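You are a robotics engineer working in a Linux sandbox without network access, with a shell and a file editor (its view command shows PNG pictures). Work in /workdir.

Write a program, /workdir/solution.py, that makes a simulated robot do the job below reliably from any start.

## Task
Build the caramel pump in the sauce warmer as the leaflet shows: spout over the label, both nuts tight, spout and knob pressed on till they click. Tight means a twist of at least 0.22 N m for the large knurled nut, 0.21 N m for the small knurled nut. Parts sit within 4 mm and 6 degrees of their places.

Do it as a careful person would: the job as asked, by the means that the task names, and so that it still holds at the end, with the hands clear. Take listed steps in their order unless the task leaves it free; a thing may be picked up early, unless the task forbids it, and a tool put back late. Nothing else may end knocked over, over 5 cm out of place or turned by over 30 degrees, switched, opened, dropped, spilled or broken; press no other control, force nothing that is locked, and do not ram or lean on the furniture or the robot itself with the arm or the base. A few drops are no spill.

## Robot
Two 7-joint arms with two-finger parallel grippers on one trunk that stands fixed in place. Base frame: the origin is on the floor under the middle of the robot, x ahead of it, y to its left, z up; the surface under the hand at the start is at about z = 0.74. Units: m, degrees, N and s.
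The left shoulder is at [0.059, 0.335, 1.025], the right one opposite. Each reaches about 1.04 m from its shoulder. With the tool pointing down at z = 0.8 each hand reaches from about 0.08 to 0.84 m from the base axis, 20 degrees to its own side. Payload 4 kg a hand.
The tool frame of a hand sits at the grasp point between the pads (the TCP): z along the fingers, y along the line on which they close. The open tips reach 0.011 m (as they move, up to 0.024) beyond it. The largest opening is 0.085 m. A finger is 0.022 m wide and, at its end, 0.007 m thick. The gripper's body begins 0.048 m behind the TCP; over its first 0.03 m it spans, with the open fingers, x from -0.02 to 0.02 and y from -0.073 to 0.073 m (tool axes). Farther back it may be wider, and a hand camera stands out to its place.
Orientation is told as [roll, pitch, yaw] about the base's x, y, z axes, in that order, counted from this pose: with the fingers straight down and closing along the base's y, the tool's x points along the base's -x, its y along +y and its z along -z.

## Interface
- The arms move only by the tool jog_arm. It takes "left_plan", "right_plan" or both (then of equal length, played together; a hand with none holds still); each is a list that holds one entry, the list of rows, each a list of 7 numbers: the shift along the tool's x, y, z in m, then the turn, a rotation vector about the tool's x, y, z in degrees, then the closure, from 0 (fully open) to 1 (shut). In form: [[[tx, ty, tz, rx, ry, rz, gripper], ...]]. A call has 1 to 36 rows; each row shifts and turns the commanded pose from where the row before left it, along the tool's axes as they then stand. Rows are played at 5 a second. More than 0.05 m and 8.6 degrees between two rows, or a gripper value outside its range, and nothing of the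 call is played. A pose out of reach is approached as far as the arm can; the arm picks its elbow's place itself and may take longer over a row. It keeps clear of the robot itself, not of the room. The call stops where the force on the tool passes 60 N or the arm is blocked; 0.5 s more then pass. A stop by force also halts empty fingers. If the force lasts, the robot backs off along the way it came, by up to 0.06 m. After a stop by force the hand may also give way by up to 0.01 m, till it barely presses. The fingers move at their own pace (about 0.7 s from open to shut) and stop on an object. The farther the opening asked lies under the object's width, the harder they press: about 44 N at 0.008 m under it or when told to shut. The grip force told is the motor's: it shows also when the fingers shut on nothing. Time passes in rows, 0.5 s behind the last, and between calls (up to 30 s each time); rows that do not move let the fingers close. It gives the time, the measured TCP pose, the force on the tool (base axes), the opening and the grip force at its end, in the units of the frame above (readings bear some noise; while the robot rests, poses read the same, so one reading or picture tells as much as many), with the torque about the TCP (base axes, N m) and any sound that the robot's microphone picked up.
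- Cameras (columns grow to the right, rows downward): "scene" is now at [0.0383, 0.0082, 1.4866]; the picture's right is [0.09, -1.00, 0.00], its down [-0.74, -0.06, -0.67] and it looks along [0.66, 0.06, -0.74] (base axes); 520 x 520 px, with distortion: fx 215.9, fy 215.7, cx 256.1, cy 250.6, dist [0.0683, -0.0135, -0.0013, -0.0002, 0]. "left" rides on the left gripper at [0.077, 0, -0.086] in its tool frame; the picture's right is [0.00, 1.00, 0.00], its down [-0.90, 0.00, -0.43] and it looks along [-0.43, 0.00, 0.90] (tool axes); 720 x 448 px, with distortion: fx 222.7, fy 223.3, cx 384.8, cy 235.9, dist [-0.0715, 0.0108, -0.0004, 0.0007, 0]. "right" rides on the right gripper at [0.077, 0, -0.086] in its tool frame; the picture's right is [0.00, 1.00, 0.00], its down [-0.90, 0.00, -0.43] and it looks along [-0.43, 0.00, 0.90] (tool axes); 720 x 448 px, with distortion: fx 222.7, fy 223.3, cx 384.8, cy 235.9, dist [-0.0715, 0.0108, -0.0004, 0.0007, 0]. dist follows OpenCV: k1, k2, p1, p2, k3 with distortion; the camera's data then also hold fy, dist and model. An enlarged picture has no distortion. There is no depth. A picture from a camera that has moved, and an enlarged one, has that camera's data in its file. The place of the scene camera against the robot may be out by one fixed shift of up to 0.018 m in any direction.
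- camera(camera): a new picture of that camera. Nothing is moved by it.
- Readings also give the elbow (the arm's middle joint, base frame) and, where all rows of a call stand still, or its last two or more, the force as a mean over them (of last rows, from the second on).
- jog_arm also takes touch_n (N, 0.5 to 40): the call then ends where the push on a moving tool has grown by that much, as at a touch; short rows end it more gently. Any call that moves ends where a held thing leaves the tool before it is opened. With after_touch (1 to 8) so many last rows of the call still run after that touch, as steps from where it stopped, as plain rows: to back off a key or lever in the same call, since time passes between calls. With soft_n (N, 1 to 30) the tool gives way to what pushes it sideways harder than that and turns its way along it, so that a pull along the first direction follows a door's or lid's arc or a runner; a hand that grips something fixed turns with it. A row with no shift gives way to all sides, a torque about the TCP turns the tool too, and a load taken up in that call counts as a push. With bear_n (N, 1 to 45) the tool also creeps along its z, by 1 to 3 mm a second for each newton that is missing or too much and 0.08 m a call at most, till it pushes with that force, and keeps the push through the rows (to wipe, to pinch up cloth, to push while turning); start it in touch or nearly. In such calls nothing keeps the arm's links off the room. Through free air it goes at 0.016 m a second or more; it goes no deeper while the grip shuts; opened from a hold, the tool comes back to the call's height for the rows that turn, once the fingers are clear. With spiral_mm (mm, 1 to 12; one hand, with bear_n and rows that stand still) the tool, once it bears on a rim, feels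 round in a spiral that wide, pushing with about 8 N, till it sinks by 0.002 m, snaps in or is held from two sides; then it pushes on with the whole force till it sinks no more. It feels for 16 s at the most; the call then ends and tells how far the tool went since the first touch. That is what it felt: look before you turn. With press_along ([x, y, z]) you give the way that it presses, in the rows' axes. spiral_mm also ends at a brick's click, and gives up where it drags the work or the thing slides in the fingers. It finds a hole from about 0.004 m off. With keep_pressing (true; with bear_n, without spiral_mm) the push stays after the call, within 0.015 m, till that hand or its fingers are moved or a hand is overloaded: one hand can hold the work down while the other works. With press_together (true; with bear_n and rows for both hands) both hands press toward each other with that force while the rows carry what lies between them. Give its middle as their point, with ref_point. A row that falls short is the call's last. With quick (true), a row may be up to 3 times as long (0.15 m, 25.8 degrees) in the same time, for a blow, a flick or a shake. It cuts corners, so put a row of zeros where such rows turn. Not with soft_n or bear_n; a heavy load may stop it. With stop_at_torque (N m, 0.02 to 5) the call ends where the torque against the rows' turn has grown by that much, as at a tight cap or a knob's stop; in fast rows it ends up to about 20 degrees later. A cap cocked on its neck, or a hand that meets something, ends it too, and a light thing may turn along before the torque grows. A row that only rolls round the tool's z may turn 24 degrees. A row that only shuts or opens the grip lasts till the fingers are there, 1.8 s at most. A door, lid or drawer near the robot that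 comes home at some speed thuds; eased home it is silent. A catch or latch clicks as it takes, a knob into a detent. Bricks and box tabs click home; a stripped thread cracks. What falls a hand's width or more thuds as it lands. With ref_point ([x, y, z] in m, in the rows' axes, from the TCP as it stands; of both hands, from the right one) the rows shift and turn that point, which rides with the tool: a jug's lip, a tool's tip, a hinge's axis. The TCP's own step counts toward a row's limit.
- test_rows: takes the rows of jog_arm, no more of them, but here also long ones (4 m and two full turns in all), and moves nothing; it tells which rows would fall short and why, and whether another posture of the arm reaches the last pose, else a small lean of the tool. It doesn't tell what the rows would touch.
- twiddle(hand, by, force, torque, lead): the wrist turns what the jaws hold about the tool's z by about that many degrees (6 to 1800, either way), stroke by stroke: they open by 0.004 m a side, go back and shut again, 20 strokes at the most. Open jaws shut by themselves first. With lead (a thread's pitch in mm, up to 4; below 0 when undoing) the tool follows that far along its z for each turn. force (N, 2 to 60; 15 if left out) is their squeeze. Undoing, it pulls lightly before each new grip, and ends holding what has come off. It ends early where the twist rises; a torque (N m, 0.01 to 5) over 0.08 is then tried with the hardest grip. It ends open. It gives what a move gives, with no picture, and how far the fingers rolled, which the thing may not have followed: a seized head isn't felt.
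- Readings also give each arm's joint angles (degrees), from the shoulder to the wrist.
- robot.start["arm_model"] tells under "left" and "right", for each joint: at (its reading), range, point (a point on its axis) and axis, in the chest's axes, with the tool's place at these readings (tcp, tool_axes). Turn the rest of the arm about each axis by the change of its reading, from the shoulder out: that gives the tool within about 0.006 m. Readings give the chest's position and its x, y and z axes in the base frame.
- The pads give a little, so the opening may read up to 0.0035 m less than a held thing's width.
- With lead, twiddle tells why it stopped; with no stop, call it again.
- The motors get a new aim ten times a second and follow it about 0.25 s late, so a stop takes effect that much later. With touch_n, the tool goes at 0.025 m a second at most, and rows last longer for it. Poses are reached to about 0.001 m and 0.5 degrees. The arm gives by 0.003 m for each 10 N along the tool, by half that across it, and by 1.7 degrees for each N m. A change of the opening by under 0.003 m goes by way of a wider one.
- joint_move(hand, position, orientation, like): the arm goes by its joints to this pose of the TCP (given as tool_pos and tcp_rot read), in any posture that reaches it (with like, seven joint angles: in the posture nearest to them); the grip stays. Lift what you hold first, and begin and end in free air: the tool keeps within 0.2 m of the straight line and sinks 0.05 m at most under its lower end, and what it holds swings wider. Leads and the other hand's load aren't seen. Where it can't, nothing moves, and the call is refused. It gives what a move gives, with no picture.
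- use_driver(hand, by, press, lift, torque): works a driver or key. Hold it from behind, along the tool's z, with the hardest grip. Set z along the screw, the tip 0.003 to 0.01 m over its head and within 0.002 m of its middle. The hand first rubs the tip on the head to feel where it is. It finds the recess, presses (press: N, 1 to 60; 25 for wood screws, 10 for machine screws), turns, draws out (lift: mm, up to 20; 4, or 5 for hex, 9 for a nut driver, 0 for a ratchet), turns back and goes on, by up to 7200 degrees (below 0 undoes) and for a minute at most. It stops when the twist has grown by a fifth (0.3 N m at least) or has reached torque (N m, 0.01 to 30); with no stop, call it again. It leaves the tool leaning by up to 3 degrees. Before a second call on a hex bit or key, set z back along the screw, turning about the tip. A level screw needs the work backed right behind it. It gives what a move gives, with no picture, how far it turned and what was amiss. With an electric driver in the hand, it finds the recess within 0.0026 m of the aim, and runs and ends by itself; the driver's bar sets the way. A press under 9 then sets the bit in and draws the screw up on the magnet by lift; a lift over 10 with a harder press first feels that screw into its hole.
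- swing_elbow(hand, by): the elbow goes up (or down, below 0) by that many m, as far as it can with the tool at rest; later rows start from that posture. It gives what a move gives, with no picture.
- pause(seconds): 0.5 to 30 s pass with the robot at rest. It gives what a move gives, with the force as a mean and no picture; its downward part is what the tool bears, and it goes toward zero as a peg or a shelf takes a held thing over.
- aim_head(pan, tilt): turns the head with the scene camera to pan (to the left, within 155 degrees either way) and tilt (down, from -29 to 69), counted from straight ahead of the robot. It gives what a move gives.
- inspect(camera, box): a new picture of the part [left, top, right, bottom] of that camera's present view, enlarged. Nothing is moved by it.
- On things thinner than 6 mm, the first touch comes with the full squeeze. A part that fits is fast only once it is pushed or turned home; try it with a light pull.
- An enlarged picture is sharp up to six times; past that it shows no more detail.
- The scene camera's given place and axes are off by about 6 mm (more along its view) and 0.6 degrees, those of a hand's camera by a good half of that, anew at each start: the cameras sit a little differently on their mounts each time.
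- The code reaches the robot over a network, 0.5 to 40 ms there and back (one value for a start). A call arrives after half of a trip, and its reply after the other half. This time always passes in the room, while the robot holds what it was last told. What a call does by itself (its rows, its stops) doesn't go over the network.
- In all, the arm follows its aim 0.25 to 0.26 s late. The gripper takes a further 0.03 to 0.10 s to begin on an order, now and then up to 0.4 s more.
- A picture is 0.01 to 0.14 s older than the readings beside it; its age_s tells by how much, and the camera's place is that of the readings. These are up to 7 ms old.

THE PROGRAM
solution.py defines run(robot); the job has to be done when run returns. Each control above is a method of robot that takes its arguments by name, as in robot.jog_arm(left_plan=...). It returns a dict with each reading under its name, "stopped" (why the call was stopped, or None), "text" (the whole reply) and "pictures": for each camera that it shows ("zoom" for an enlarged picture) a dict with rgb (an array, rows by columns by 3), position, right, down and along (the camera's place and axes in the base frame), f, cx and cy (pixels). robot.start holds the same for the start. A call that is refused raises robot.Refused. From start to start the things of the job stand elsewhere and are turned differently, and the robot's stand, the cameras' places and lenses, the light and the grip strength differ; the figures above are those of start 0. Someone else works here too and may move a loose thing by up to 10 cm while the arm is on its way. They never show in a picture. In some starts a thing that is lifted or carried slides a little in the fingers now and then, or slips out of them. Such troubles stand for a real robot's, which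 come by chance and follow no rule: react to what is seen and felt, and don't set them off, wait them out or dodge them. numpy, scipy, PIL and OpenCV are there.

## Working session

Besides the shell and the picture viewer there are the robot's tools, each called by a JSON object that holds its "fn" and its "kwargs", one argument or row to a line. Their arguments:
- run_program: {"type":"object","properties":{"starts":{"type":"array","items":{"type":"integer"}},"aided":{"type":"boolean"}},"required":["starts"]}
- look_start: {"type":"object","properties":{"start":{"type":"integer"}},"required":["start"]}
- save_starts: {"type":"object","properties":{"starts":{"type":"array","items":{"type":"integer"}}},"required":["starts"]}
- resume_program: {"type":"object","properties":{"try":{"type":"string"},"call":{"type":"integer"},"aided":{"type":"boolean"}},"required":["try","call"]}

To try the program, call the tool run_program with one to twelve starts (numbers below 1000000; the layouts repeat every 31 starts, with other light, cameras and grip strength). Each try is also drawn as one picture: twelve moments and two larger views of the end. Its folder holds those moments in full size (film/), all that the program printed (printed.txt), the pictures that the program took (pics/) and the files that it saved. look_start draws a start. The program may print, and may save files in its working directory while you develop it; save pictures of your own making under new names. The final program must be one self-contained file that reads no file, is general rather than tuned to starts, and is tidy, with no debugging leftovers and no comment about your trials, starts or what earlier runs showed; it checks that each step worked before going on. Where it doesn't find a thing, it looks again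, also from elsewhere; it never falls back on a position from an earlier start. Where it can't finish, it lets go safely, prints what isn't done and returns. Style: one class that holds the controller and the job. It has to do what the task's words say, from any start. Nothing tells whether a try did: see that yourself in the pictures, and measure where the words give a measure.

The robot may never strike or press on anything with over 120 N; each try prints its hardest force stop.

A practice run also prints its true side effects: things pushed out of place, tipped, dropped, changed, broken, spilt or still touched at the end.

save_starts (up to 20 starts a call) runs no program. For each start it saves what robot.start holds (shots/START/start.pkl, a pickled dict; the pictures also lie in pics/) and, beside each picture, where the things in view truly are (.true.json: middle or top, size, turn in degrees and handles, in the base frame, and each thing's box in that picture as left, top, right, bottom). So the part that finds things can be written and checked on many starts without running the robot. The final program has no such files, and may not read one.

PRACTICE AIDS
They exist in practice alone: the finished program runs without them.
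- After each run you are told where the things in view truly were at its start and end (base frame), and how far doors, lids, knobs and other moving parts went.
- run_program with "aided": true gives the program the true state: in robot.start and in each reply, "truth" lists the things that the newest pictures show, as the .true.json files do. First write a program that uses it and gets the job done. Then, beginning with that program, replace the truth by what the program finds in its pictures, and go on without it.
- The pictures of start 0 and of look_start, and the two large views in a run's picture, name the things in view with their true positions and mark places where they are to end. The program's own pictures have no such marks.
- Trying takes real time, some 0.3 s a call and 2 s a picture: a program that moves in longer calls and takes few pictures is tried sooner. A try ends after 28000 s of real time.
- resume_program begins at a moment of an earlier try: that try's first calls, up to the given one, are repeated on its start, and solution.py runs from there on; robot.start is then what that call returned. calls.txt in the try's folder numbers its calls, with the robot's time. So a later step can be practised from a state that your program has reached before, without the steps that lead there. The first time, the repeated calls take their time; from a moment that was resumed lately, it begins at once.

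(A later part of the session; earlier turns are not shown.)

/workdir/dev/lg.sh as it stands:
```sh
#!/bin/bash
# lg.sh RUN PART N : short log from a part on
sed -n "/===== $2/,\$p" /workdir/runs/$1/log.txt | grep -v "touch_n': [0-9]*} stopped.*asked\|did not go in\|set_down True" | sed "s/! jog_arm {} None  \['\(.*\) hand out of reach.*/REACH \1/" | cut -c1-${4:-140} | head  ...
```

{"fn": "run_program", "kwargs": {
  "starts": [218,219,220,222,225,229,230,232,237,244,245,246],
  "aided": true
}}

```text
start 218: the program ran to its end; ended at 2125 s after 910 calls; force stops 0; side effects: none; picture: runs/032_start218/film.png
truly, at the start (base frame, m): sauce well middle [0.628, 0.077, 0.787], turned 40.0 degrees; pump body middle [0.461, 0.019, 0.796], turned -120.0 degrees; large valve ball middle [0.636, -0.193, 0.749], turned 92.0 degrees; small valve ball middle [0.428, -0.507, 0.758], turned -26.0 degrees; pump spring middle [0.764, -0.314, 0.767], turned 29.0 degrees; pump plunger middle [0.445, -0.422, 0.784], turned 119.0 degrees; pump cover middle [0.567, 0.297, 0.745], turned 92.0 degrees; portion collar middle [0.84, -0.226, 0.746], turned -125.0 degrees; portion collar middle [0.418, -0.511, 0.746], turned -50.0 degrees; large knurled nut middle [0.905, -0.277, 0.749], turned -27.0 degrees; small knurled nut middle [0.685, -0.455, 0.749], turned 4.0 degrees; pump spout middle [0.698, -0.357, 0.749], turned -176.0 degrees; brown pump knob middle [0.408, -0.234, 0.752], turned -144.0 degrees; drying board middle [0.575, -0.375, 0.753], turned -90.0 degrees
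truly, at the end (base frame, m): sauce well middle [0.661, -0.11, 0.799], turned -89.0 degrees; pump body middle [0.661, -0.11, 0.812], turned -88.0 degrees; small valve ball middle [0.625, -0.112, 0.772], turned 18.0 degrees; pump spring middle [0.689, -0.109, 0.813], turned 52.0 degrees; pump plunger middle [0.689, -0.109, 0.885], turned 90.0 degrees; pump cover middle [0.662, -0.11, 0.852], turned -88.0 degrees; portion collar middle [0.689, -0.109, 0.881], turned -164.0 degrees; portion collar middle [0.689, -0.109, 0.893], turned -16.0 degrees; large knurled nut middle [0.689, -0.109, 0.866], turned -21.0 degrees; small knurled nut middle [0.625, -0.111, 0.866], turned 166.0 degrees; pump spout middle [0.585, -0.111, 0.888], turned -90.0 degrees; brown pump knob middle [0.689, -0.109, 0.93], turned 117.0 degrees; red tape gun middle [0.467, 0.845, 0.769], turned -70.0 degrees; drying board middle [0.575, -0.375, 0.753], turned -90.0 degrees
s review knob True [75. 65. 52. 48.] err[ 0.7 -0.3 -0. ] tilt 0.0/0 |body err[0.9 0.9 0.4] tilt 0.1/0 yaw-1.9 |plunger err[ 0.4 -0.3 -0.1] tilt 0.8/0
The pump is built.
910 2125s end cpu 418 181 pics

start 219: the program ran to its end; ended at 1873 s after 857 calls; force stops 0; side effects: none; picture: runs/032_start219/film.png
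truly, at the start (base frame, m): sauce well middle [0.42, 0.042, 0.787], turned -160.0 degrees; pump body middle [0.668, 0.283, 0.796], turned -100.0 degrees; large valve ball middle [0.684, -0.004, 0.761], turned -148.0 degrees; small valve ball middle [0.487, -0.294, 0.746], turned -124.0 degrees; pump spring middle [0.827, -0.3, 0.767], turned -86.0 degrees; pump plunger middle [0.878, -0.189, 0.784], turned -124.0 degrees; pump cover middle [0.544, 0.408, 0.745], turned -144.0 degrees; portion collar middle [0.684, -0.439, 0.746], turned -35.0 degrees; portion collar middle [0.685, -0.227, 0.746], turned 12.0 degrees; large knurled nut middle [0.733, 0.198, 0.749], turned 53.0 degrees; small knurled nut middle [0.743, 0.111, 0.749], turned -67.0 degrees; pump spout middle [0.437, -0.139, 0.749], turned -156.0 degrees; brown pump knob middle [0.68, -0.365, 0.752], turned 16.0 degrees; drying board middle [0.575, -0.275, 0.753], turned -90.0 degrees
truly, at the end (base frame, m): sauce well middle [0.66, -0.01, 0.799], turned 90.0 degrees; pump body middle [0.661, -0.009, 0.812], turned -91.0 degrees; small valve ball middle [0.625, -0.008, 0.772], turned -102.0 degrees; pump spring middle [0.688, -0.009, 0.813], turned -120.0 degrees; pump plunger middle [0.689, -0.009, 0.885], turned -64.0 degrees; pump cover middle [0.66, -0.009, 0.852], turned -91.0 degrees; portion collar middle [0.689, -0.009, 0.893], turned -9.0 degrees; portion collar middle [0.689, -0.009, 0.881], turned -4.0 degrees; large knurled nut middle [0.689, -0.01, 0.866], turned 142.0 degrees; small knurled nut middle [0.625, -0.009, 0.866], turned -48.0 degrees; pump spout middle [0.585, -0.01, 0.888], turned -89.0 degrees; brown pump knob middle [0.689, -0.009, 0.93], turned 42.0 degrees
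review knob True [77. 69. 53. 50.] err[-0.3 -0.9 -0. ] tilt 0.0/0 |body err[-3.3 -1.2  0.3] tilt 0.3/0 yaw0.7 |plunger err[-1.5 -1.  -0.1] tilt 0.9/0
The pump is built.
857 1873s end cpu 295 138 pics

start 220: the program did not end by itself; ended at 122 s after 48 calls; force stops 0; side effects: none; picture: runs/032_start220/film.png
truly, at the start (base frame, m): sauce well middle [0.497, 0.122, 0.787], turned -93.0 degrees; pump body middle [0.633, 0.243, 0.796], turned 88.0 degrees; large valve ball middle [0.555, -0.391, 0.757], turned -136.0 degrees; pump spring middle [0.636, -0.092, 0.767], turned 156.0 degrees; pump plunger middle [0.667, -0.172, 0.784], turned -77.0 degrees; pump cover middle [0.51, 0.445, 0.745], turned 16.0 degrees; portion collar middle [0.674, -0.268, 0.746], turned 56.0 degrees; portion collar middle [0.71, -0.423, 0.746], turned -125.0 degrees; large knurled nut middle [0.8, -0.1, 0.749], turned 132.0 degrees; small knurled nut middle [0.409, 0.013, 0.749], turned 22.0 degrees; pump spout middle [0.425, -0.109, 0.749], turned -173.0 degrees; brown pump knob middle [0.76, -0.301, 0.752], turned 81.0 degrees; drying board middle [0.565, -0.315, 0.753], turned -99.0 degrees
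truly, at the end (base frame, m): sauce well middle [0.497, 0.122, 0.787], turned -93.0 degrees; pump body middle [0.633, 0.243, 0.796], turned 88.0 degrees; large valve ball middle [0.555, -0.391, 0.757], turned -136.0 degrees; pump spring middle [0.636, -0.092, 0.767], turned 156.0 degrees; pump plunger middle [0.667, -0.172, 0.784], turned -77.0 degrees; pump cover middle [0.51, 0.445, 0.745], turned 16.0 degrees; portion collar middle [0.674, -0.268, 0.746], turned 56.0 degrees; portion collar middle [0.71, -0.423, 0.746], turned -125.0 degrees; large knurled nut middle [0.8, -0.1, 0.749], turned 132.0 degrees; small knurled nut middle [0.409, 0.013, 0.749], turned 22.0 degrees; pump spout middle [0.425, -0.109, 0.749], turned -173.0 degrees; brown pump knob middle [0.76, -0.301, 0.752], turned 81.0 degrees; leaflet middle [0.834, 0.247, 0.873], turned -90.0 degrees; drying board middle [0.565, -0.315, 0.753], turned -99.0 degrees

start 222: the program ran to its end; ended at 1676 s after 711 calls; force stops 0; side effects: none; picture: runs/032_start222/film.png
truly, at the start (base frame, m): sauce well middle [0.517, 0.015, 0.787], turned -49.0 degrees; pump body middle [0.607, 0.19, 0.796], turned 12.0 degrees; large valve ball middle [0.555, -0.141, 0.749], turned 119.0 degrees; small valve ball middle [0.488, -0.471, 0.746], turned 129.0 degrees; pump spring middle [0.676, -0.275, 0.752], turned 89.0 degrees; pump plunger middle [0.473, -0.239, 0.784], turned -148.0 degrees; pump cover middle [0.618, 0.371, 0.745], turned 15.0 degrees; portion collar middle [0.51, -0.191, 0.746], turned 111.0 degrees; portion collar middle [0.845, -0.476, 0.746], turned 146.0 degrees; large knurled nut middle [0.754, -0.194, 0.749], turned -114.0 degrees; small knurled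 nut middle [0.742, -0.363, 0.749], turned 136.0 degrees; pump spout middle [0.769, -0.326, 0.749], turned 50.0 degrees; brown pump knob middle [0.658, -0.507, 0.752], turned -100.0 degrees; drying board middle [0.605, -0.31, 0.753], turned -91.0 degrees; leaflet middle [0.809, 0.24, 0.873], turned -92.0 degrees
truly, at the end (base frame, m): sauce well middle [0.659, -0.06, 0.799], turned -90.0 degrees; pump body middle [0.658, -0.059, 0.812], turned -90.0 degrees; large valve ball middle [0.686, -0.058, 0.775], turned 64.0 degrees; small valve ball middle [0.622, -0.058, 0.772], turned -178.0 degrees; pump spring middle [0.687, -0.058, 0.813], turned -52.0 degrees; pump plunger middle [0.687, -0.058, 0.885], turned -178.0 degrees; pump cover middle [0.657, -0.058, 0.852], turned -90.0 degrees; portion collar middle [0.686, -0.058, 0.893], turned 34.0 degrees; portion collar middle [0.686, -0.058, 0.881], turned -162.0 degrees; large knurled nut middle [0.686, -0.059, 0.866], turned -153.0 degrees; small knurled nut middle [0.622, -0.059, 0.866], turned 107.0 degrees; pump spout middle [0.583, -0.059, 0.888], turned -90.0 degrees; brown pump knob middle [0.687, -0.058, 0.93], turned -71.0 degrees; red tape gun middle [0.467, 0.895, 0.769], turned -70.0 degrees
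eview knob True [79. 71. 55. 55.] err[-1.2 -0.4 -0. ] tilt 0.0/0 |body err[-0.5  1.   0.4] tilt 0.1/0 yaw-0.3 |plunger err[-1.5 -0.4 -0.1] tilt 0.8/0
The pump is built.
711 1676s end cpu 259 124 pics

start 225: the program ran to its end; ended at 1151 s after 507 calls; force stops 0; side effects: cp large ball on the floor; picture: runs/032_start225/film.png
truly, at the start (base frame, m): sauce well middle [0.766, 0.148, 0.787], turned -180.0 degrees; pump body middle [0.461, 0.141, 0.796], turned 110.0 degrees; large valve ball middle [0.479, 0.06, 0.749], turned -29.0 degrees; small valve ball middle [0.62, -0.129, 0.746], turned -167.0 degrees; pump spring middle [0.429, -0.381, 0.752], turned -87.0 degrees; pump plunger middle [0.645, -0.207, 0.784], turned 15.0 degrees; pump cover middle [0.617, 0.276, 0.745], turned 52.0 degrees; portion collar middle [0.702, -0.29, 0.746], turned 71.0 degrees; portion collar middle [0.715, -0.171, 0.746], turned 167.0 degrees; large knurled nut middle [0.57, -0.169, 0.749], turned 97.0 degrees; small knurled nut middle [0.879, -0.115, 0.749], turned -73.0 degrees; pump spout middle [0.431, -0.184, 0.752], turned 3.0 degrees; brown pump knob middle [0.662, -0.351, 0.752], turned 55.0 degrees; drying board middle [0.485, -0.275, 0.753], turned -87.0 degrees
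truly, at the end (base frame, m): sauce well middle [0.659, -0.011, 0.799], turned 90.0 degrees; pump body middle [0.66, -0.01, 0.812], turned -90.0 degrees; large valve ball middle [0.156, -0.39, 0.009], turned -40.0 degrees; pump spring middle [0.429, -0.381, 0.752], turned -87.0 degrees; pump plunger middle [0.645, -0.207, 0.784], turned 15.0 degrees; pump cover middle [0.617, 0.276, 0.745], turned 52.0 degrees; portion collar middle [0.702, -0.29, 0.746], turned 71.0 degrees; portion collar middle [0.715, -0.171, 0.746], turned 167.0 degrees; large knurled nut middle [0.57, -0.169, 0.749], turned 97.0 degrees; small knurled nut middle [0.879, -0.115, 0.749], turned -73.0 degrees; pump spout middle [0.431, -0.184, 0.752], turned 3.0 degrees; brown pump knob middle [0.662, -0.351, 0.752], turned 55.0 degrees
0 
Stopped, as the large ball would not go into its place. Not done: large ball, spring, plunger, cover, small nut, large nut, spout, first collar, second collar, knob.
507 1151s end cpu 293 119 pics

start 229: the program ran to its end; ended at 1260 s after 558 calls; force stops 0; side effects: none; picture: runs/032_start229/film.png
truly, at the start (base frame, m): sauce well middle [0.439, 0.171, 0.787], turned -140.0 degrees; pump body middle [0.684, 0.209, 0.796], turned 5.0 degrees; large valve ball middle [0.45, 0.051, 0.749], turned -127.0 degrees; pump spring middle [0.508, -0.122, 0.775], turned -128.0 degrees; pump plunger middle [0.423, -0.138, 0.784], turned -9.0 degrees; pump cover middle [0.528, 0.326, 0.745], turned 86.0 degrees; portion collar middle [0.784, -0.083, 0.746], turned -49.0 degrees; portion collar middle [0.661, -0.157, 0.746], turned -132.0 degrees; large knurled nut middle [0.641, -0.088, 0.749], turned 61.0 degrees; small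 knurled nut middle [0.519, -0.046, 0.749], turned -167.0 degrees; pump spout middle [0.458, -0.455, 0.749], turned 24.0 degrees; brown pump knob middle [0.754, -0.344, 0.752], turned -177.0 degrees; drying board middle [0.536, -0.226, 0.753], turned -90.0 degrees
truly, at the end (base frame, m): sauce well middle [0.611, 0.04, 0.799], turned -91.0 degrees; pump body middle [0.611, 0.04, 0.812], turned -92.0 degrees; large valve ball middle [0.639, 0.04, 0.775], turned -142.0 degrees; pump spring middle [0.639, 0.039, 0.813], turned -116.0 degrees; pump plunger middle [0.64, 0.039, 0.885], turned -54.0 degrees; pump cover middle [0.611, 0.04, 0.852], turned -91.0 degrees; portion collar middle [0.639, 0.039, 0.893], turned -96.0 degrees; portion collar middle [0.64, 0.04, 0.881], turned 50.0 degrees; large knurled nut middle [0.639, 0.04, 0.866], turned 88.0 degrees; small knurled nut middle [0.575, 0.041, 0.866], turned -104.0 degrees; pump spout middle [0.536, 0.042, 0.888], turned -90.0 degrees; brown pump knob middle [0.64, 0.039, 0.93], turned -153.0 degrees
53s review knob True [83. 73. 59. 54.] err[-0.6  0.5 -0. ] tilt 0.0/0 |body err[0.4 1.9 0.2] tilt 0.2/0 yaw2.0 |plunger err[-0.6  0.2 -0.1] tilt 0.9/0
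The pump is built.
558 1260s end cpu 202 97 pics

start 230: the program ran to its end; ended at 1559 s after 692 calls; force stops 0; side effects: none; picture: runs/032_start230/film.png
truly, at the start (base frame, m): sauce well middle [0.636, 0.261, 0.787], turned 89.0 degrees; pump body middle [0.462, 0.196, 0.796], turned -158.0 degrees; large valve ball middle [0.475, 0.002, 0.749], turned -122.0 degrees; small valve ball middle [0.589, -0.273, 0.746], turned 162.0 degrees; pump spring middle [0.57, -0.022, 0.767], turned -65.0 degrees; pump plunger middle [0.48, -0.163, 0.792], turned -95.0 degrees; pump cover middle [0.56, 0.465, 0.745], turned -143.0 degrees; portion collar middle [0.531, 0.06, 0.746], turned -67.0 degrees; portion collar middle [0.45, 0.021, 0.746], turned 89.0 degrees; large knurled nut middle [0.793, -0.07, 0.749], turned -13.0 degrees; small knurled nut middle [0.782, 0.044, 0.749], turned 56.0 degrees; pump spout middle [0.869, -0.224, 0.749], turned 34.0 degrees; brown pump knob middle [0.706, 0.026, 0.752], turned 123.0 degrees; drying board middle [0.462, -0.147, 0.753], turned -80.0 degrees
truly, at the end (base frame, m): sauce well middle [0.61, 0.14, 0.799], turned 89.0 degrees; pump body middle [0.609, 0.14, 0.812], turned -90.0 degrees; large valve ball middle [0.637, 0.14, 0.775], turned -52.0 degrees; small valve ball middle [0.574, 0.139, 0.772], turned -165.0 degrees; pump spring middle [0.637, 0.14, 0.813], turned -51.0 degrees; pump plunger middle [0.637, 0.14, 0.885], turned -63.0 degrees; pump cover middle [0.61, 0.139, 0.852], turned -90.0 degrees; portion collar middle [0.637, 0.14, 0.893], turned -62.0 degrees; portion collar middle [0.637, 0.14, 0.881], turned 70.0 degrees; large knurled nut middle [0.637, 0.14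, 0.866], turned -10.0 degrees; small knurled nut middle [0.573, 0.14, 0.866], turned 58.0 degrees; pump spout middle [0.534, 0.14, 0.888], turned -90.0 degrees; brown pump knob middle [0.637, 0.14, 0.93], turned -103.0 degrees; green pop mould middle [0.567, -0.805, 0.79], turned -90.0 degrees; orange pop mould middle [0.567, -0.865, 0.79], turned -90.0 degrees; pink pop mould middle [0.653, -0.805, 0.79], turned -90.0 degrees
review knob True [62. 51. 40. 37.] err[-0.5 -0.3 -0.1] tilt 0.0/0 |body err[-0.2 -0.1  0.1] tilt 0.1/0 yaw1.3 |plunger err[-0.5 -0.8 -0.1] tilt 1.3/0
The pump is built.
692 1559s end cpu 247 113 pics

start 232: the program ran to its end; ended at 1231 s after 501 calls; force stops 0; side effects: none; picture: runs/032_start232/film.png
truly, at the start (base frame, m): sauce well middle [0.457, 0.214, 0.787], turned 42.0 degrees; pump body middle [0.644, 0.184, 0.796], turned -85.0 degrees; large valve ball middle [0.695, 0.122, 0.749], turned -118.0 degrees; pump spring middle [0.722, -0.06, 0.767], turned 132.0 degrees; pump plunger middle [0.708, -0.278, 0.784], turned 93.0 degrees; pump cover middle [0.593, 0.393, 0.745], turned 138.0 degrees; portion collar middle [0.764, -0.285, 0.746], turned -95.0 degrees; portion collar middle [0.601, -0.281, 0.746], turned -10.0 degrees; large knurled nut middle [0.465, -0.008, 0.749], turned -100.0 degrees; small knurled nut middle [0.8, -0.072, 0.749], turned 137.0 degrees; pump spout middle [0.473, -0.288, 0.751], turned 178.0 degrees; brown pump knob middle [0.705, -0.207, 0.752], turned 144.0 degrees; drying board middle [0.424, -0.201, 0.753], turned -95.0 degrees
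truly, at the end (base frame, m): sauce well middle [0.61, 0.04, 0.799], turned 91.0 degrees; pump body middle [0.609, 0.04, 0.812], turned -88.0 degrees; large valve ball middle [0.637, 0.041, 0.775], turned -47.0 degrees; pump plunger middle [0.637, 0.04, 0.885], turned 117.0 degrees; pump cover middle [0.609, 0.04, 0.852], turned -89.0 degrees; portion collar middle [0.638, 0.04, 0.893], turned -43.0 degrees; portion collar middle [0.638, 0.04, 0.881], turned -1.0 degrees; large knurled nut middle [0.637, 0.041, 0.866], turned -130.0 degrees; small knurled nut middle [0.573, 0.039, 0.866], turned 156.0 degrees; pump spout middle [0.534, 0.039, 0.888], turned -90.0 degrees; brown pump knob middle [0.637, 0.04, 0.93], turned 160.0 degrees
review knob True [85. 77. 61. 56.] err[ 0.5 -0.4 -0. ] tilt 0.0/0 |body err[ 0.4 -1.6  0.5] tilt 0.2/0 yaw-1.5 |plunger err[ 0.2 -1.4 -0.1] tilt 0.4/0
The pump is built.
501 1231s end cpu 203 92 pics

start 237: the program ran to its end; ended at 1666 s after 764 calls; force stops 0; side effects: none; picture: runs/032_start237/film.png
truly, at the start (base frame, m): sauce well middle [0.568, 0.114, 0.787], turned -169.0 degrees; pump body middle [0.727, 0.135, 0.796], turned 166.0 degrees; large valve ball middle [0.479, 0.105, 0.749], turned 81.0 degrees; small valve ball middle [0.687, -0.241, 0.746], turned 160.0 degrees; pump spring middle [0.873, -0.321, 0.767], turned -151.0 degrees; pump plunger middle [0.579, -0.143, 0.749], turned -82.0 degrees; pump cover middle [0.652, 0.288, 0.745], turned -160.0 degrees; portion collar middle [0.84, -0.269, 0.746], turned -67.0 degrees; portion collar middle [0.562, -0.53, 0.746], turned -123.0 degrees; large knurled nut middle [0.501, -0.094, 0.749], turned 79.0 degrees; small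 knurled nut middle [0.645, -0.411, 0.749], turned 108.0 degrees; pump spout middle [0.81, -0.456, 0.749], turned -82.0 degrees; brown pump knob middle [0.738, -0.268, 0.752], turned -40.0 degrees; drying board middle [0.575, -0.325, 0.753], turned -90.0 degrees
truly, at the end (base frame, m): sauce well middle [0.661, -0.06, 0.799], turned -91.0 degrees; pump body middle [0.661, -0.06, 0.812], turned -92.0 degrees; large valve ball middle [0.689, -0.06, 0.775], turned 97.0 degrees; small valve ball middle [0.625, -0.058, 0.772], turned 161.0 degrees; pump spring middle [0.69, -0.06, 0.813], turned -129.0 degrees; pump plunger middle [0.69, -0.061, 0.885], turned -50.0 degrees; pump cover middle [0.66, -0.06, 0.852], turned -92.0 degrees; portion collar middle [0.689, -0.061, 0.893], turned -59.0 degrees; portion collar middle [0.689, -0.061, 0.881], turned -59.0 degrees; large knurled nut middle [0.689, -0.061, 0.866], turned 33.0 degrees; small knurled nut middle [0.625, -0.059, 0.866], turned 138.0 degrees; pump spout middle [0.586, -0.059, 0.888], turned -90.0 degrees; brown pump knob middle [0.69, -0.061, 0.93], turned -3.0 degrees; red tape gun middle [0.467, 0.895, 0.769], turned -70.0 degrees; drying board middle [0.575, -0.325, 0.753], turned -90.0 degrees
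review knob True [80. 70. 55. 52.] err[-0.4 -1.1 -0. ] tilt 0.0/0 |body err[-0.6 -1.2  0.4] tilt 0.1/0 yaw2.7 |plunger err[-1.3 -0.7 -0.1] tilt 1.5/0
The pump is built.
764 1666s end cpu 267 131 pics

start 244: the program ran to its end; ended at 1462 s after 642 calls; force stops 0; side effects: none; picture: runs/032_start244/film.png
truly, at the start (base frame, m): sauce well middle [0.608, -0.01, 0.787], turned -51.0 degrees; pump body middle [0.413, 0.199, 0.796], turned -122.0 degrees; large valve ball middle [0.831, -0.333, 0.749], turned -94.0 degrees; small valve ball middle [0.496, -0.176, 0.746], turned -61.0 degrees; pump spring middle [0.451, -0.527, 0.767], turned 152.0 degrees; pump plunger middle [0.406, -0.251, 0.784], turned -10.0 degrees; pump cover middle [0.657, 0.174, 0.745], turned -95.0 degrees; portion collar middle [0.492, -0.105, 0.746], turned 5.0 degrees; portion collar middle [0.826, -0.593, 0.746], turned 122.0 degrees; large knurled nut middle [0.663, -0.437, 0.749], turned -75.0 degrees; small knurled nut middle [0.705, -0.367, 0.749], turned -156.0 degrees; pump spout middle [0.577, -0.641, 0.749], turned -71.0 degrees; brown pump knob middle [0.462, -0.282, 0.752], turned -111.0 degrees; drying board middle [0.575, -0.425, 0.753], turned -90.0 degrees
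truly, at the end (base frame, m): sauce well middle [0.661, -0.16, 0.799], turned -90.0 degrees; pump body middle [0.661, -0.16, 0.812], turned -89.0 degrees; large valve ball middle [0.689, -0.159, 0.775], turned -59.0 degrees; small valve ball middle [0.626, -0.162, 0.772], turned -21.0 degrees; pump spring middle [0.689, -0.16, 0.813], turned 145.0 degrees; pump plunger middle [0.69, -0.16, 0.885], turned -143.0 degrees; pump cover middle [0.661, -0.161, 0.852], turned -89.0 degrees; portion collar middle [0.69, -0.16, 0.893], turned -30.0 degrees; portion collar middle [0.69, -0.16, 0.881], turned 160.0 degrees; large knurled nut middle [0.689, -0.159, 0.866], turned -54.0 degrees; small knurled nut middle [0.625, -0.161, 0.866], turned -150.0 degrees; pump spout middle [0.586, -0.161, 0.888], turned -90.0 degrees; brown pump knob middle [0.69, -0.16, 0.93], turned 123.0 degrees; red tape gun middle [0.468, 0.795, 0.769], turned -70.0 degrees; drying board middle [0.575, -0.425, 0.753], turned -90.0 degrees; shipping label middle [0.655, 0.85, 0.815], turned -90.0 degrees
eview knob True [81. 74. 58. 56.] err[-0.3 -0.7 -0. ] tilt 0.0/0 |body err[-0.7 -0.9  0.8] tilt 0.1/0 yaw-0.9 |plunger err[-0.5 -0.4 -0.1] tilt 1.1/0
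The pump is built.
642 1462s end cpu 223 112 pics

start 245: the program ran to its end; ended at 1705 s after 750 calls; force stops 0; side effects: none; picture: runs/032_start245/film.png
truly, at the start (base frame, m): sauce well middle [0.624, 0.182, 0.787], turned -65.0 degrees; pump body middle [0.653, 0.37, 0.796], turned -55.0 degrees; large valve ball middle [0.766, -0.238, 0.749], turned -88.0 degrees; small valve ball middle [0.618, -0.295, 0.746], turned -118.0 degrees; pump spring middle [0.424, 0.022, 0.767], turned -158.0 degrees; pump plunger middle [0.725, -0.064, 0.784], turned 93.0 degrees; pump cover middle [0.385, 0.164, 0.745], turned 56.0 degrees; portion collar middle [0.813, -0.012, 0.746], turned -99.0 degrees; portion collar middle [0.752, -0.148, 0.746], turned -94.0 degrees; large knurled nut middle [0.655, -0.086, 0.749], turned 36.0 degrees; small knurled nut middle [0.337, -0.116, 0.749], turned 36.0 degrees; pump spout middle [0.702, -0.282, 0.749], turned 143.0 degrees; brown pump knob middle [0.489, -0.013, 0.752], turned 55.0 degrees; drying board middle [0.525, -0.225, 0.753], turned -90.0 degrees; leaflet middle [0.868, 0.241, 0.873], turned -100.0 degrees
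truly, at the end (base frame, m): sauce well middle [0.61, 0.04, 0.799], turned -91.0 degrees; pump body middle [0.61, 0.04, 0.812], turned -92.0 degrees; large valve ball middle [0.639, 0.039, 0.775], turned -11.0 degrees; small valve ball middle [0.575, 0.041, 0.772], turned -87.0 degrees; pump spring middle [0.638, 0.041, 0.813], turned -159.0 degrees; pump plunger middle [0.638, 0.04, 0.885], turned 114.0 degrees; pump cover middle [0.611, 0.04, 0.852], turned -91.0 degrees; portion collar middle [0.638, 0.039, 0.893], turned -98.0 degrees; portion collar middle [0.638, 0.039, 0.881], turned -78.0 degrees; large knurled nut middle [0.638, 0.04, 0.866], turned 61.0 degrees; small knurled nut middle [0.574, 0.041, 0.866], turned -58.0 degrees; pump spout middle [0.535, 0.041, 0.888], turned -89.0 degrees; brown pump knob middle [0.638, 0.04, 0.93], turned -161.0 degrees
review knob True [79. 72. 58. 54.] err[ 0.8 -1.4 -0. ] tilt 0.0/0 |body err[ 0.4 -0.1  0.4] tilt 0.3/0 yaw2.0 |plunger err[ 0.4 -1.7 -0.1] tilt 1.6/0
The pump is built.
750 1705s end cpu 253 115 pics

start 246: the program ran to its end; ended at 1301 s after 559 calls; force stops 0; side effects: none; picture: runs/032_start246/film.png
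truly, at the start (base frame, m): sauce well middle [0.493, 0.141, 0.787], turned -101.0 degrees; pump body middle [0.586, 0.257, 0.796], turned 79.0 degrees; large valve ball middle [0.445, 0.049, 0.749], turned 96.0 degrees; pump spring middle [0.449, -0.123, 0.767], turned 15.0 degrees; pump plunger middle [0.601, -0.214, 0.749], turned 27.0 degrees; pump cover middle [0.529, 0.411, 0.745], turned -115.0 degrees; portion collar middle [0.558, 0.053, 0.746], turned 156.0 degrees; portion collar middle [0.636, -0.216, 0.746], turned 10.0 degrees; large knurled nut middle [0.781, -0.169, 0.749], turned 2.0 degrees; small knurled nut middle [0.387, -0.436, 0.749], turned -9.0 degrees; pump spout middle [0.71, -0.367, 0.749], turned 6.0 degrees; brown pump knob middle [0.432, -0.295, 0.752], turned 18.0 degrees; drying board middle [0.525, -0.325, 0.753], turned -90.0 degrees
truly, at the end (base frame, m): sauce well middle [0.611, -0.06, 0.799], turned -91.0 degrees; pump body middle [0.611, -0.06, 0.812], turned -91.0 degrees; large valve ball middle [0.639, -0.06, 0.775], turned 103.0 degrees; pump spring middle [0.64, -0.06, 0.813], turned 16.0 degrees; pump plunger middle [0.638, -0.061, 0.885], turned 100.0 degrees; pump cover middle [0.61, -0.06, 0.852], turned -91.0 degrees; portion collar middle [0.638, -0.061, 0.893], turned 125.0 degrees; portion collar middle [0.638, -0.061, 0.881], turned 20.0 degrees; large knurled nut middle [0.639, -0.06, 0.866], turned 6.0 degrees; small knurled nut middle [0.575, -0.059, 0.866], turned -18.0 degrees; pump spout middle [0.535, -0.059, 0.888], turned -90.0 degrees; brown pump knob middle [0.638, -0.061, 0.93], turned 174.0 degrees; red tape gun middle [0.417, 0.895, 0.769], turned -70.0 degrees; drying board middle [0.525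, -0.325, 0.753], turned -90.0 degrees
 review knob True [81. 60. 55. 52.] err[ 0.1 -1.  -0.1] tilt 0.0/0 |body err[-0.2 -1.3  0.5] tilt 0.1/0 yaw1.2 |plunger err[ 0.2 -0.7 -0.1] tilt 1.0/0
The pump is built.
559 1301s end cpu 215 99 pics
```

```bash
cd /workdir; ls -la runs/032_start220; cat runs/032_start220/log.txt | cut -c1-200; cat runs/032_start220/printed.txt | tail; tail -3 runs/032_start220/calls.txt | cut -c1-300; tail -2 runs/032_start220/trace.txt | cut -c1-400; free -m; df -h /workdir | tail -1; dev/lg.sh 032_start225 "large ball" 40 150
```

```text
total 8688
drwxr-xr-x   4 agent agent    4096 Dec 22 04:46 .
drwxr-xr-x 146 agent agent    4096 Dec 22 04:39 ..
-rw-r--r--   1 agent agent     870 Jan  1  1970 calls.txt
drwxr-xr-x   2 agent agent    4096 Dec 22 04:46 film
-rw-r--r--   1 agent agent 1017674 Jan  1  1970 film.png
-rw-r--r--   1 agent agent     117 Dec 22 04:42 log.txt
drwxr-xr-x   2 agent agent    4096 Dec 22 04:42 pics
-rw-r--r--   1 agent agent       0 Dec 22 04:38 printed.txt
-rw-r--r--   1 agent agent  107874 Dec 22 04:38 solution.py
-rw-r--r--   1 agent agent   14142 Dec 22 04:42 trace.txt
-rw-r--r--   1 agent agent 7721865 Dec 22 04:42 views.pk
48 122s calib [610.1  -9.1 739.5] [-0.  -0.   0.3] [-4.9  1.4 -1.2][ 2.3 -2.3 -3.8] [ 6.6  2.  -2.8][ 2.9 -3.9 -7.8]
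46 118.2 s inspect
47 122.5 s jog_arm
48 122.5 s inspect
(47, 'jog_arm', 'follow', {}, {'stopped': None, 'time_s': 122.5, 'left_tool_pos': [0.643, 0.0929, 0.865], 'left_tcp_rot': [0.2, 40.1, 73.6], 'left_wrist_force': [0.4, 0.2, -0.6], 'left_wrist_torque': [-0.02, -0.02, 0.01], 'left_opening': 0.0854, 'left_finger_force': 0.1, 'left_joint angles': [-13.7, 68.0, -50.0, 56.3, 5.7, 70.1, 92.4], 'left_elbow': [0.4363, 0.4315, 1.1853], "left joints allow a t
(48, 'inspect', 'snap', {'camera': 'left', 'box': [248, 72, 534, 279]}, {'stopped': None})
               total        used        free      shared  buff/cache   available
Mem:            3987         355        3148          13         719        3631
Swap:              0           0           0
/dev/vda        252G   11G   71G  13% /
272 606s ===== large ball cpu 130
274 609s study large ball False [477.7  58.  740. ] err[321.7 448.  740. ] tilt 0.0/169
304 659s stock dard:86 cver:82 knob:83 flar:90 slar:87 sout:40 pger:80 lnut:72 snut:71 sing:41 lall:17
306 691s study large ball True 0.31 v1 moved 4 err[508.2 458.  747.6] tilt 0.0/169
308 695s study large ball True 0.32 v1 moved 4 err[508.5 301.4 750.3] tilt 0.0/169
334 740s stock dard:87 cver:83 knob:83 flar:87 slar:84 sout:40 pger:80 lnut:87 snut:82 sing:36 lall:14
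334 740s plan large ball right final [688.4 -11.3 869. ] tilt 10>10 pad [0. 0. 9.] 5s
The fingers did not close on the large ball.
344 783s pick large ball False gap 26.0 
346 786s study large ball True 0.36 v1 moved 0 err[508.3 301.1 750.3] tilt 0.0/169
346 786s plan large ball right final [688.4 -11.3 869. ] tilt 10>10 pad [0. 0. 9.] 5s
The large ball is no longer seen where it was.
349 798s pick large ball False gap 26.0 
351 804s study large ball True 0.37 v1 moved 0 err[508.4 300.9 750.3] tilt 0.0/169
351 804s plan large ball right final [688.4 -11.3 869. ] tilt 10>10 pad [0. 0. 9.] 5s
The fingers did not close on the large ball.
360 823s pick large ball False gap 26.0 
362 828s study large ball True 0.36 v1 moved 1 err[508.5 301.2 750.3] tilt 0.0/169
362 828s plan large ball right final [688.4 -11.3 869. ] tilt 10>10 pad [0. 0. 9.] 6s
The fingers did not close on the large ball.
373 848s pick large ball False gap 26.1 
375 851s study large ball True 0.36 v1 moved 0 err[508.2 300.8 750.3] tilt 0.0/169
375 851s plan large ball right final [688.4 -11.3 869. ] tilt 30>30 pad [0. 0. 9.] 4s
The large ball cannot be taken where it lies.
375 851s drag large ball right [ 668.7 -102.4  786.2] tilt 28 [  0. -40.   0.]
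388 885s study large ball True 0.34 v1 moved 32 err[508.8 301.1 747.9] tilt 0.0/169
388 885s plan large ball right final [688.4 -11.3 869. ] tilt 10>10 pad [0. 0. 9.] 5s
The fingers did not close on the large ball.
398 905s pick large ball False gap 26.2 
400 911s study large ball True 0.32 v1 moved 0 err[508.4 300.8 747.9] tilt 0.0/169
400 911s plan large ball right final [688.4 -11.3 869. ] tilt 30>30 pad [0. 0. 9.] 6s
The fingers did not close on the large ball.
408 928s pick large ball False gap 26.0 
410 931s study large ball True 0.32 v1 moved 0 err[508.6 301.2 747.9] tilt 0.0/169
410 931s plan large ball right final [688.4 -11.3 869. ] tilt 10>10 pad [0. 0. 9.] 6s
The fingers did not close on the large ball.
418 950s pick large ball False gap 26.2 
420 956s study large ball True 0.34 v1 moved 3 err[508.7 302.3 750.3] tilt 0.0/169
420 956s plan large ball right final [688.4 -11.3 869. ] tilt 10>10 pad [0. 0. 9.] 6s
The fingers did not close on the large ball.
```

```bash
cd /workdir; free -m; nproc; ls; ls dev; wc -l src/*
```

```text
               total        used        free      shared  buff/cache   available
Mem:            3987         358        3153          13         712        3629
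Swap:              0           0           0
2
dev
pics
runs
shots
solution.py
src
start0
tab.py
tab2.py
v
an.sh
b1.py
b2.py
b3.py
ba0.py
ba1.py
ba2.py
col.py
col2.py
crop.py
data.py
elb.py
g1.py
g2.py
geo.py
h1.py
h2.py
lay.py
layouts.pkl
lg.sh
lib0.py
lib1.py
lib2.py
lib3.py
lib4.py
log.py
mk.sh
mock.py
mont.py
mount0.npy
p1.py
p2.py
p3.py
p4.py
pk.py
reg.py
side.py
side2.py
side3.py
slips.py
sp.py
sub.py
sum.py
t1.py
t2.py
t3.py
top.py
u1.py
u2.py
u3.py
u4.py
u5.py
u6.py
u7.py
v1.py
v2.py
v3.py
w1.py
w2.py
w3.py
w4.py
w5.py
x1.py
x2.py
x3.py
x4.py
x5.py
  215 src/00_head.py
  287 src/10_models.py
  223 src/20_motion.py
  315 src/30_seeing.py
  218 src/40_finding.py
  186 src/50_planning.py
  173 src/60_handling.py
  138 src/70_job.py
 1755 total
```

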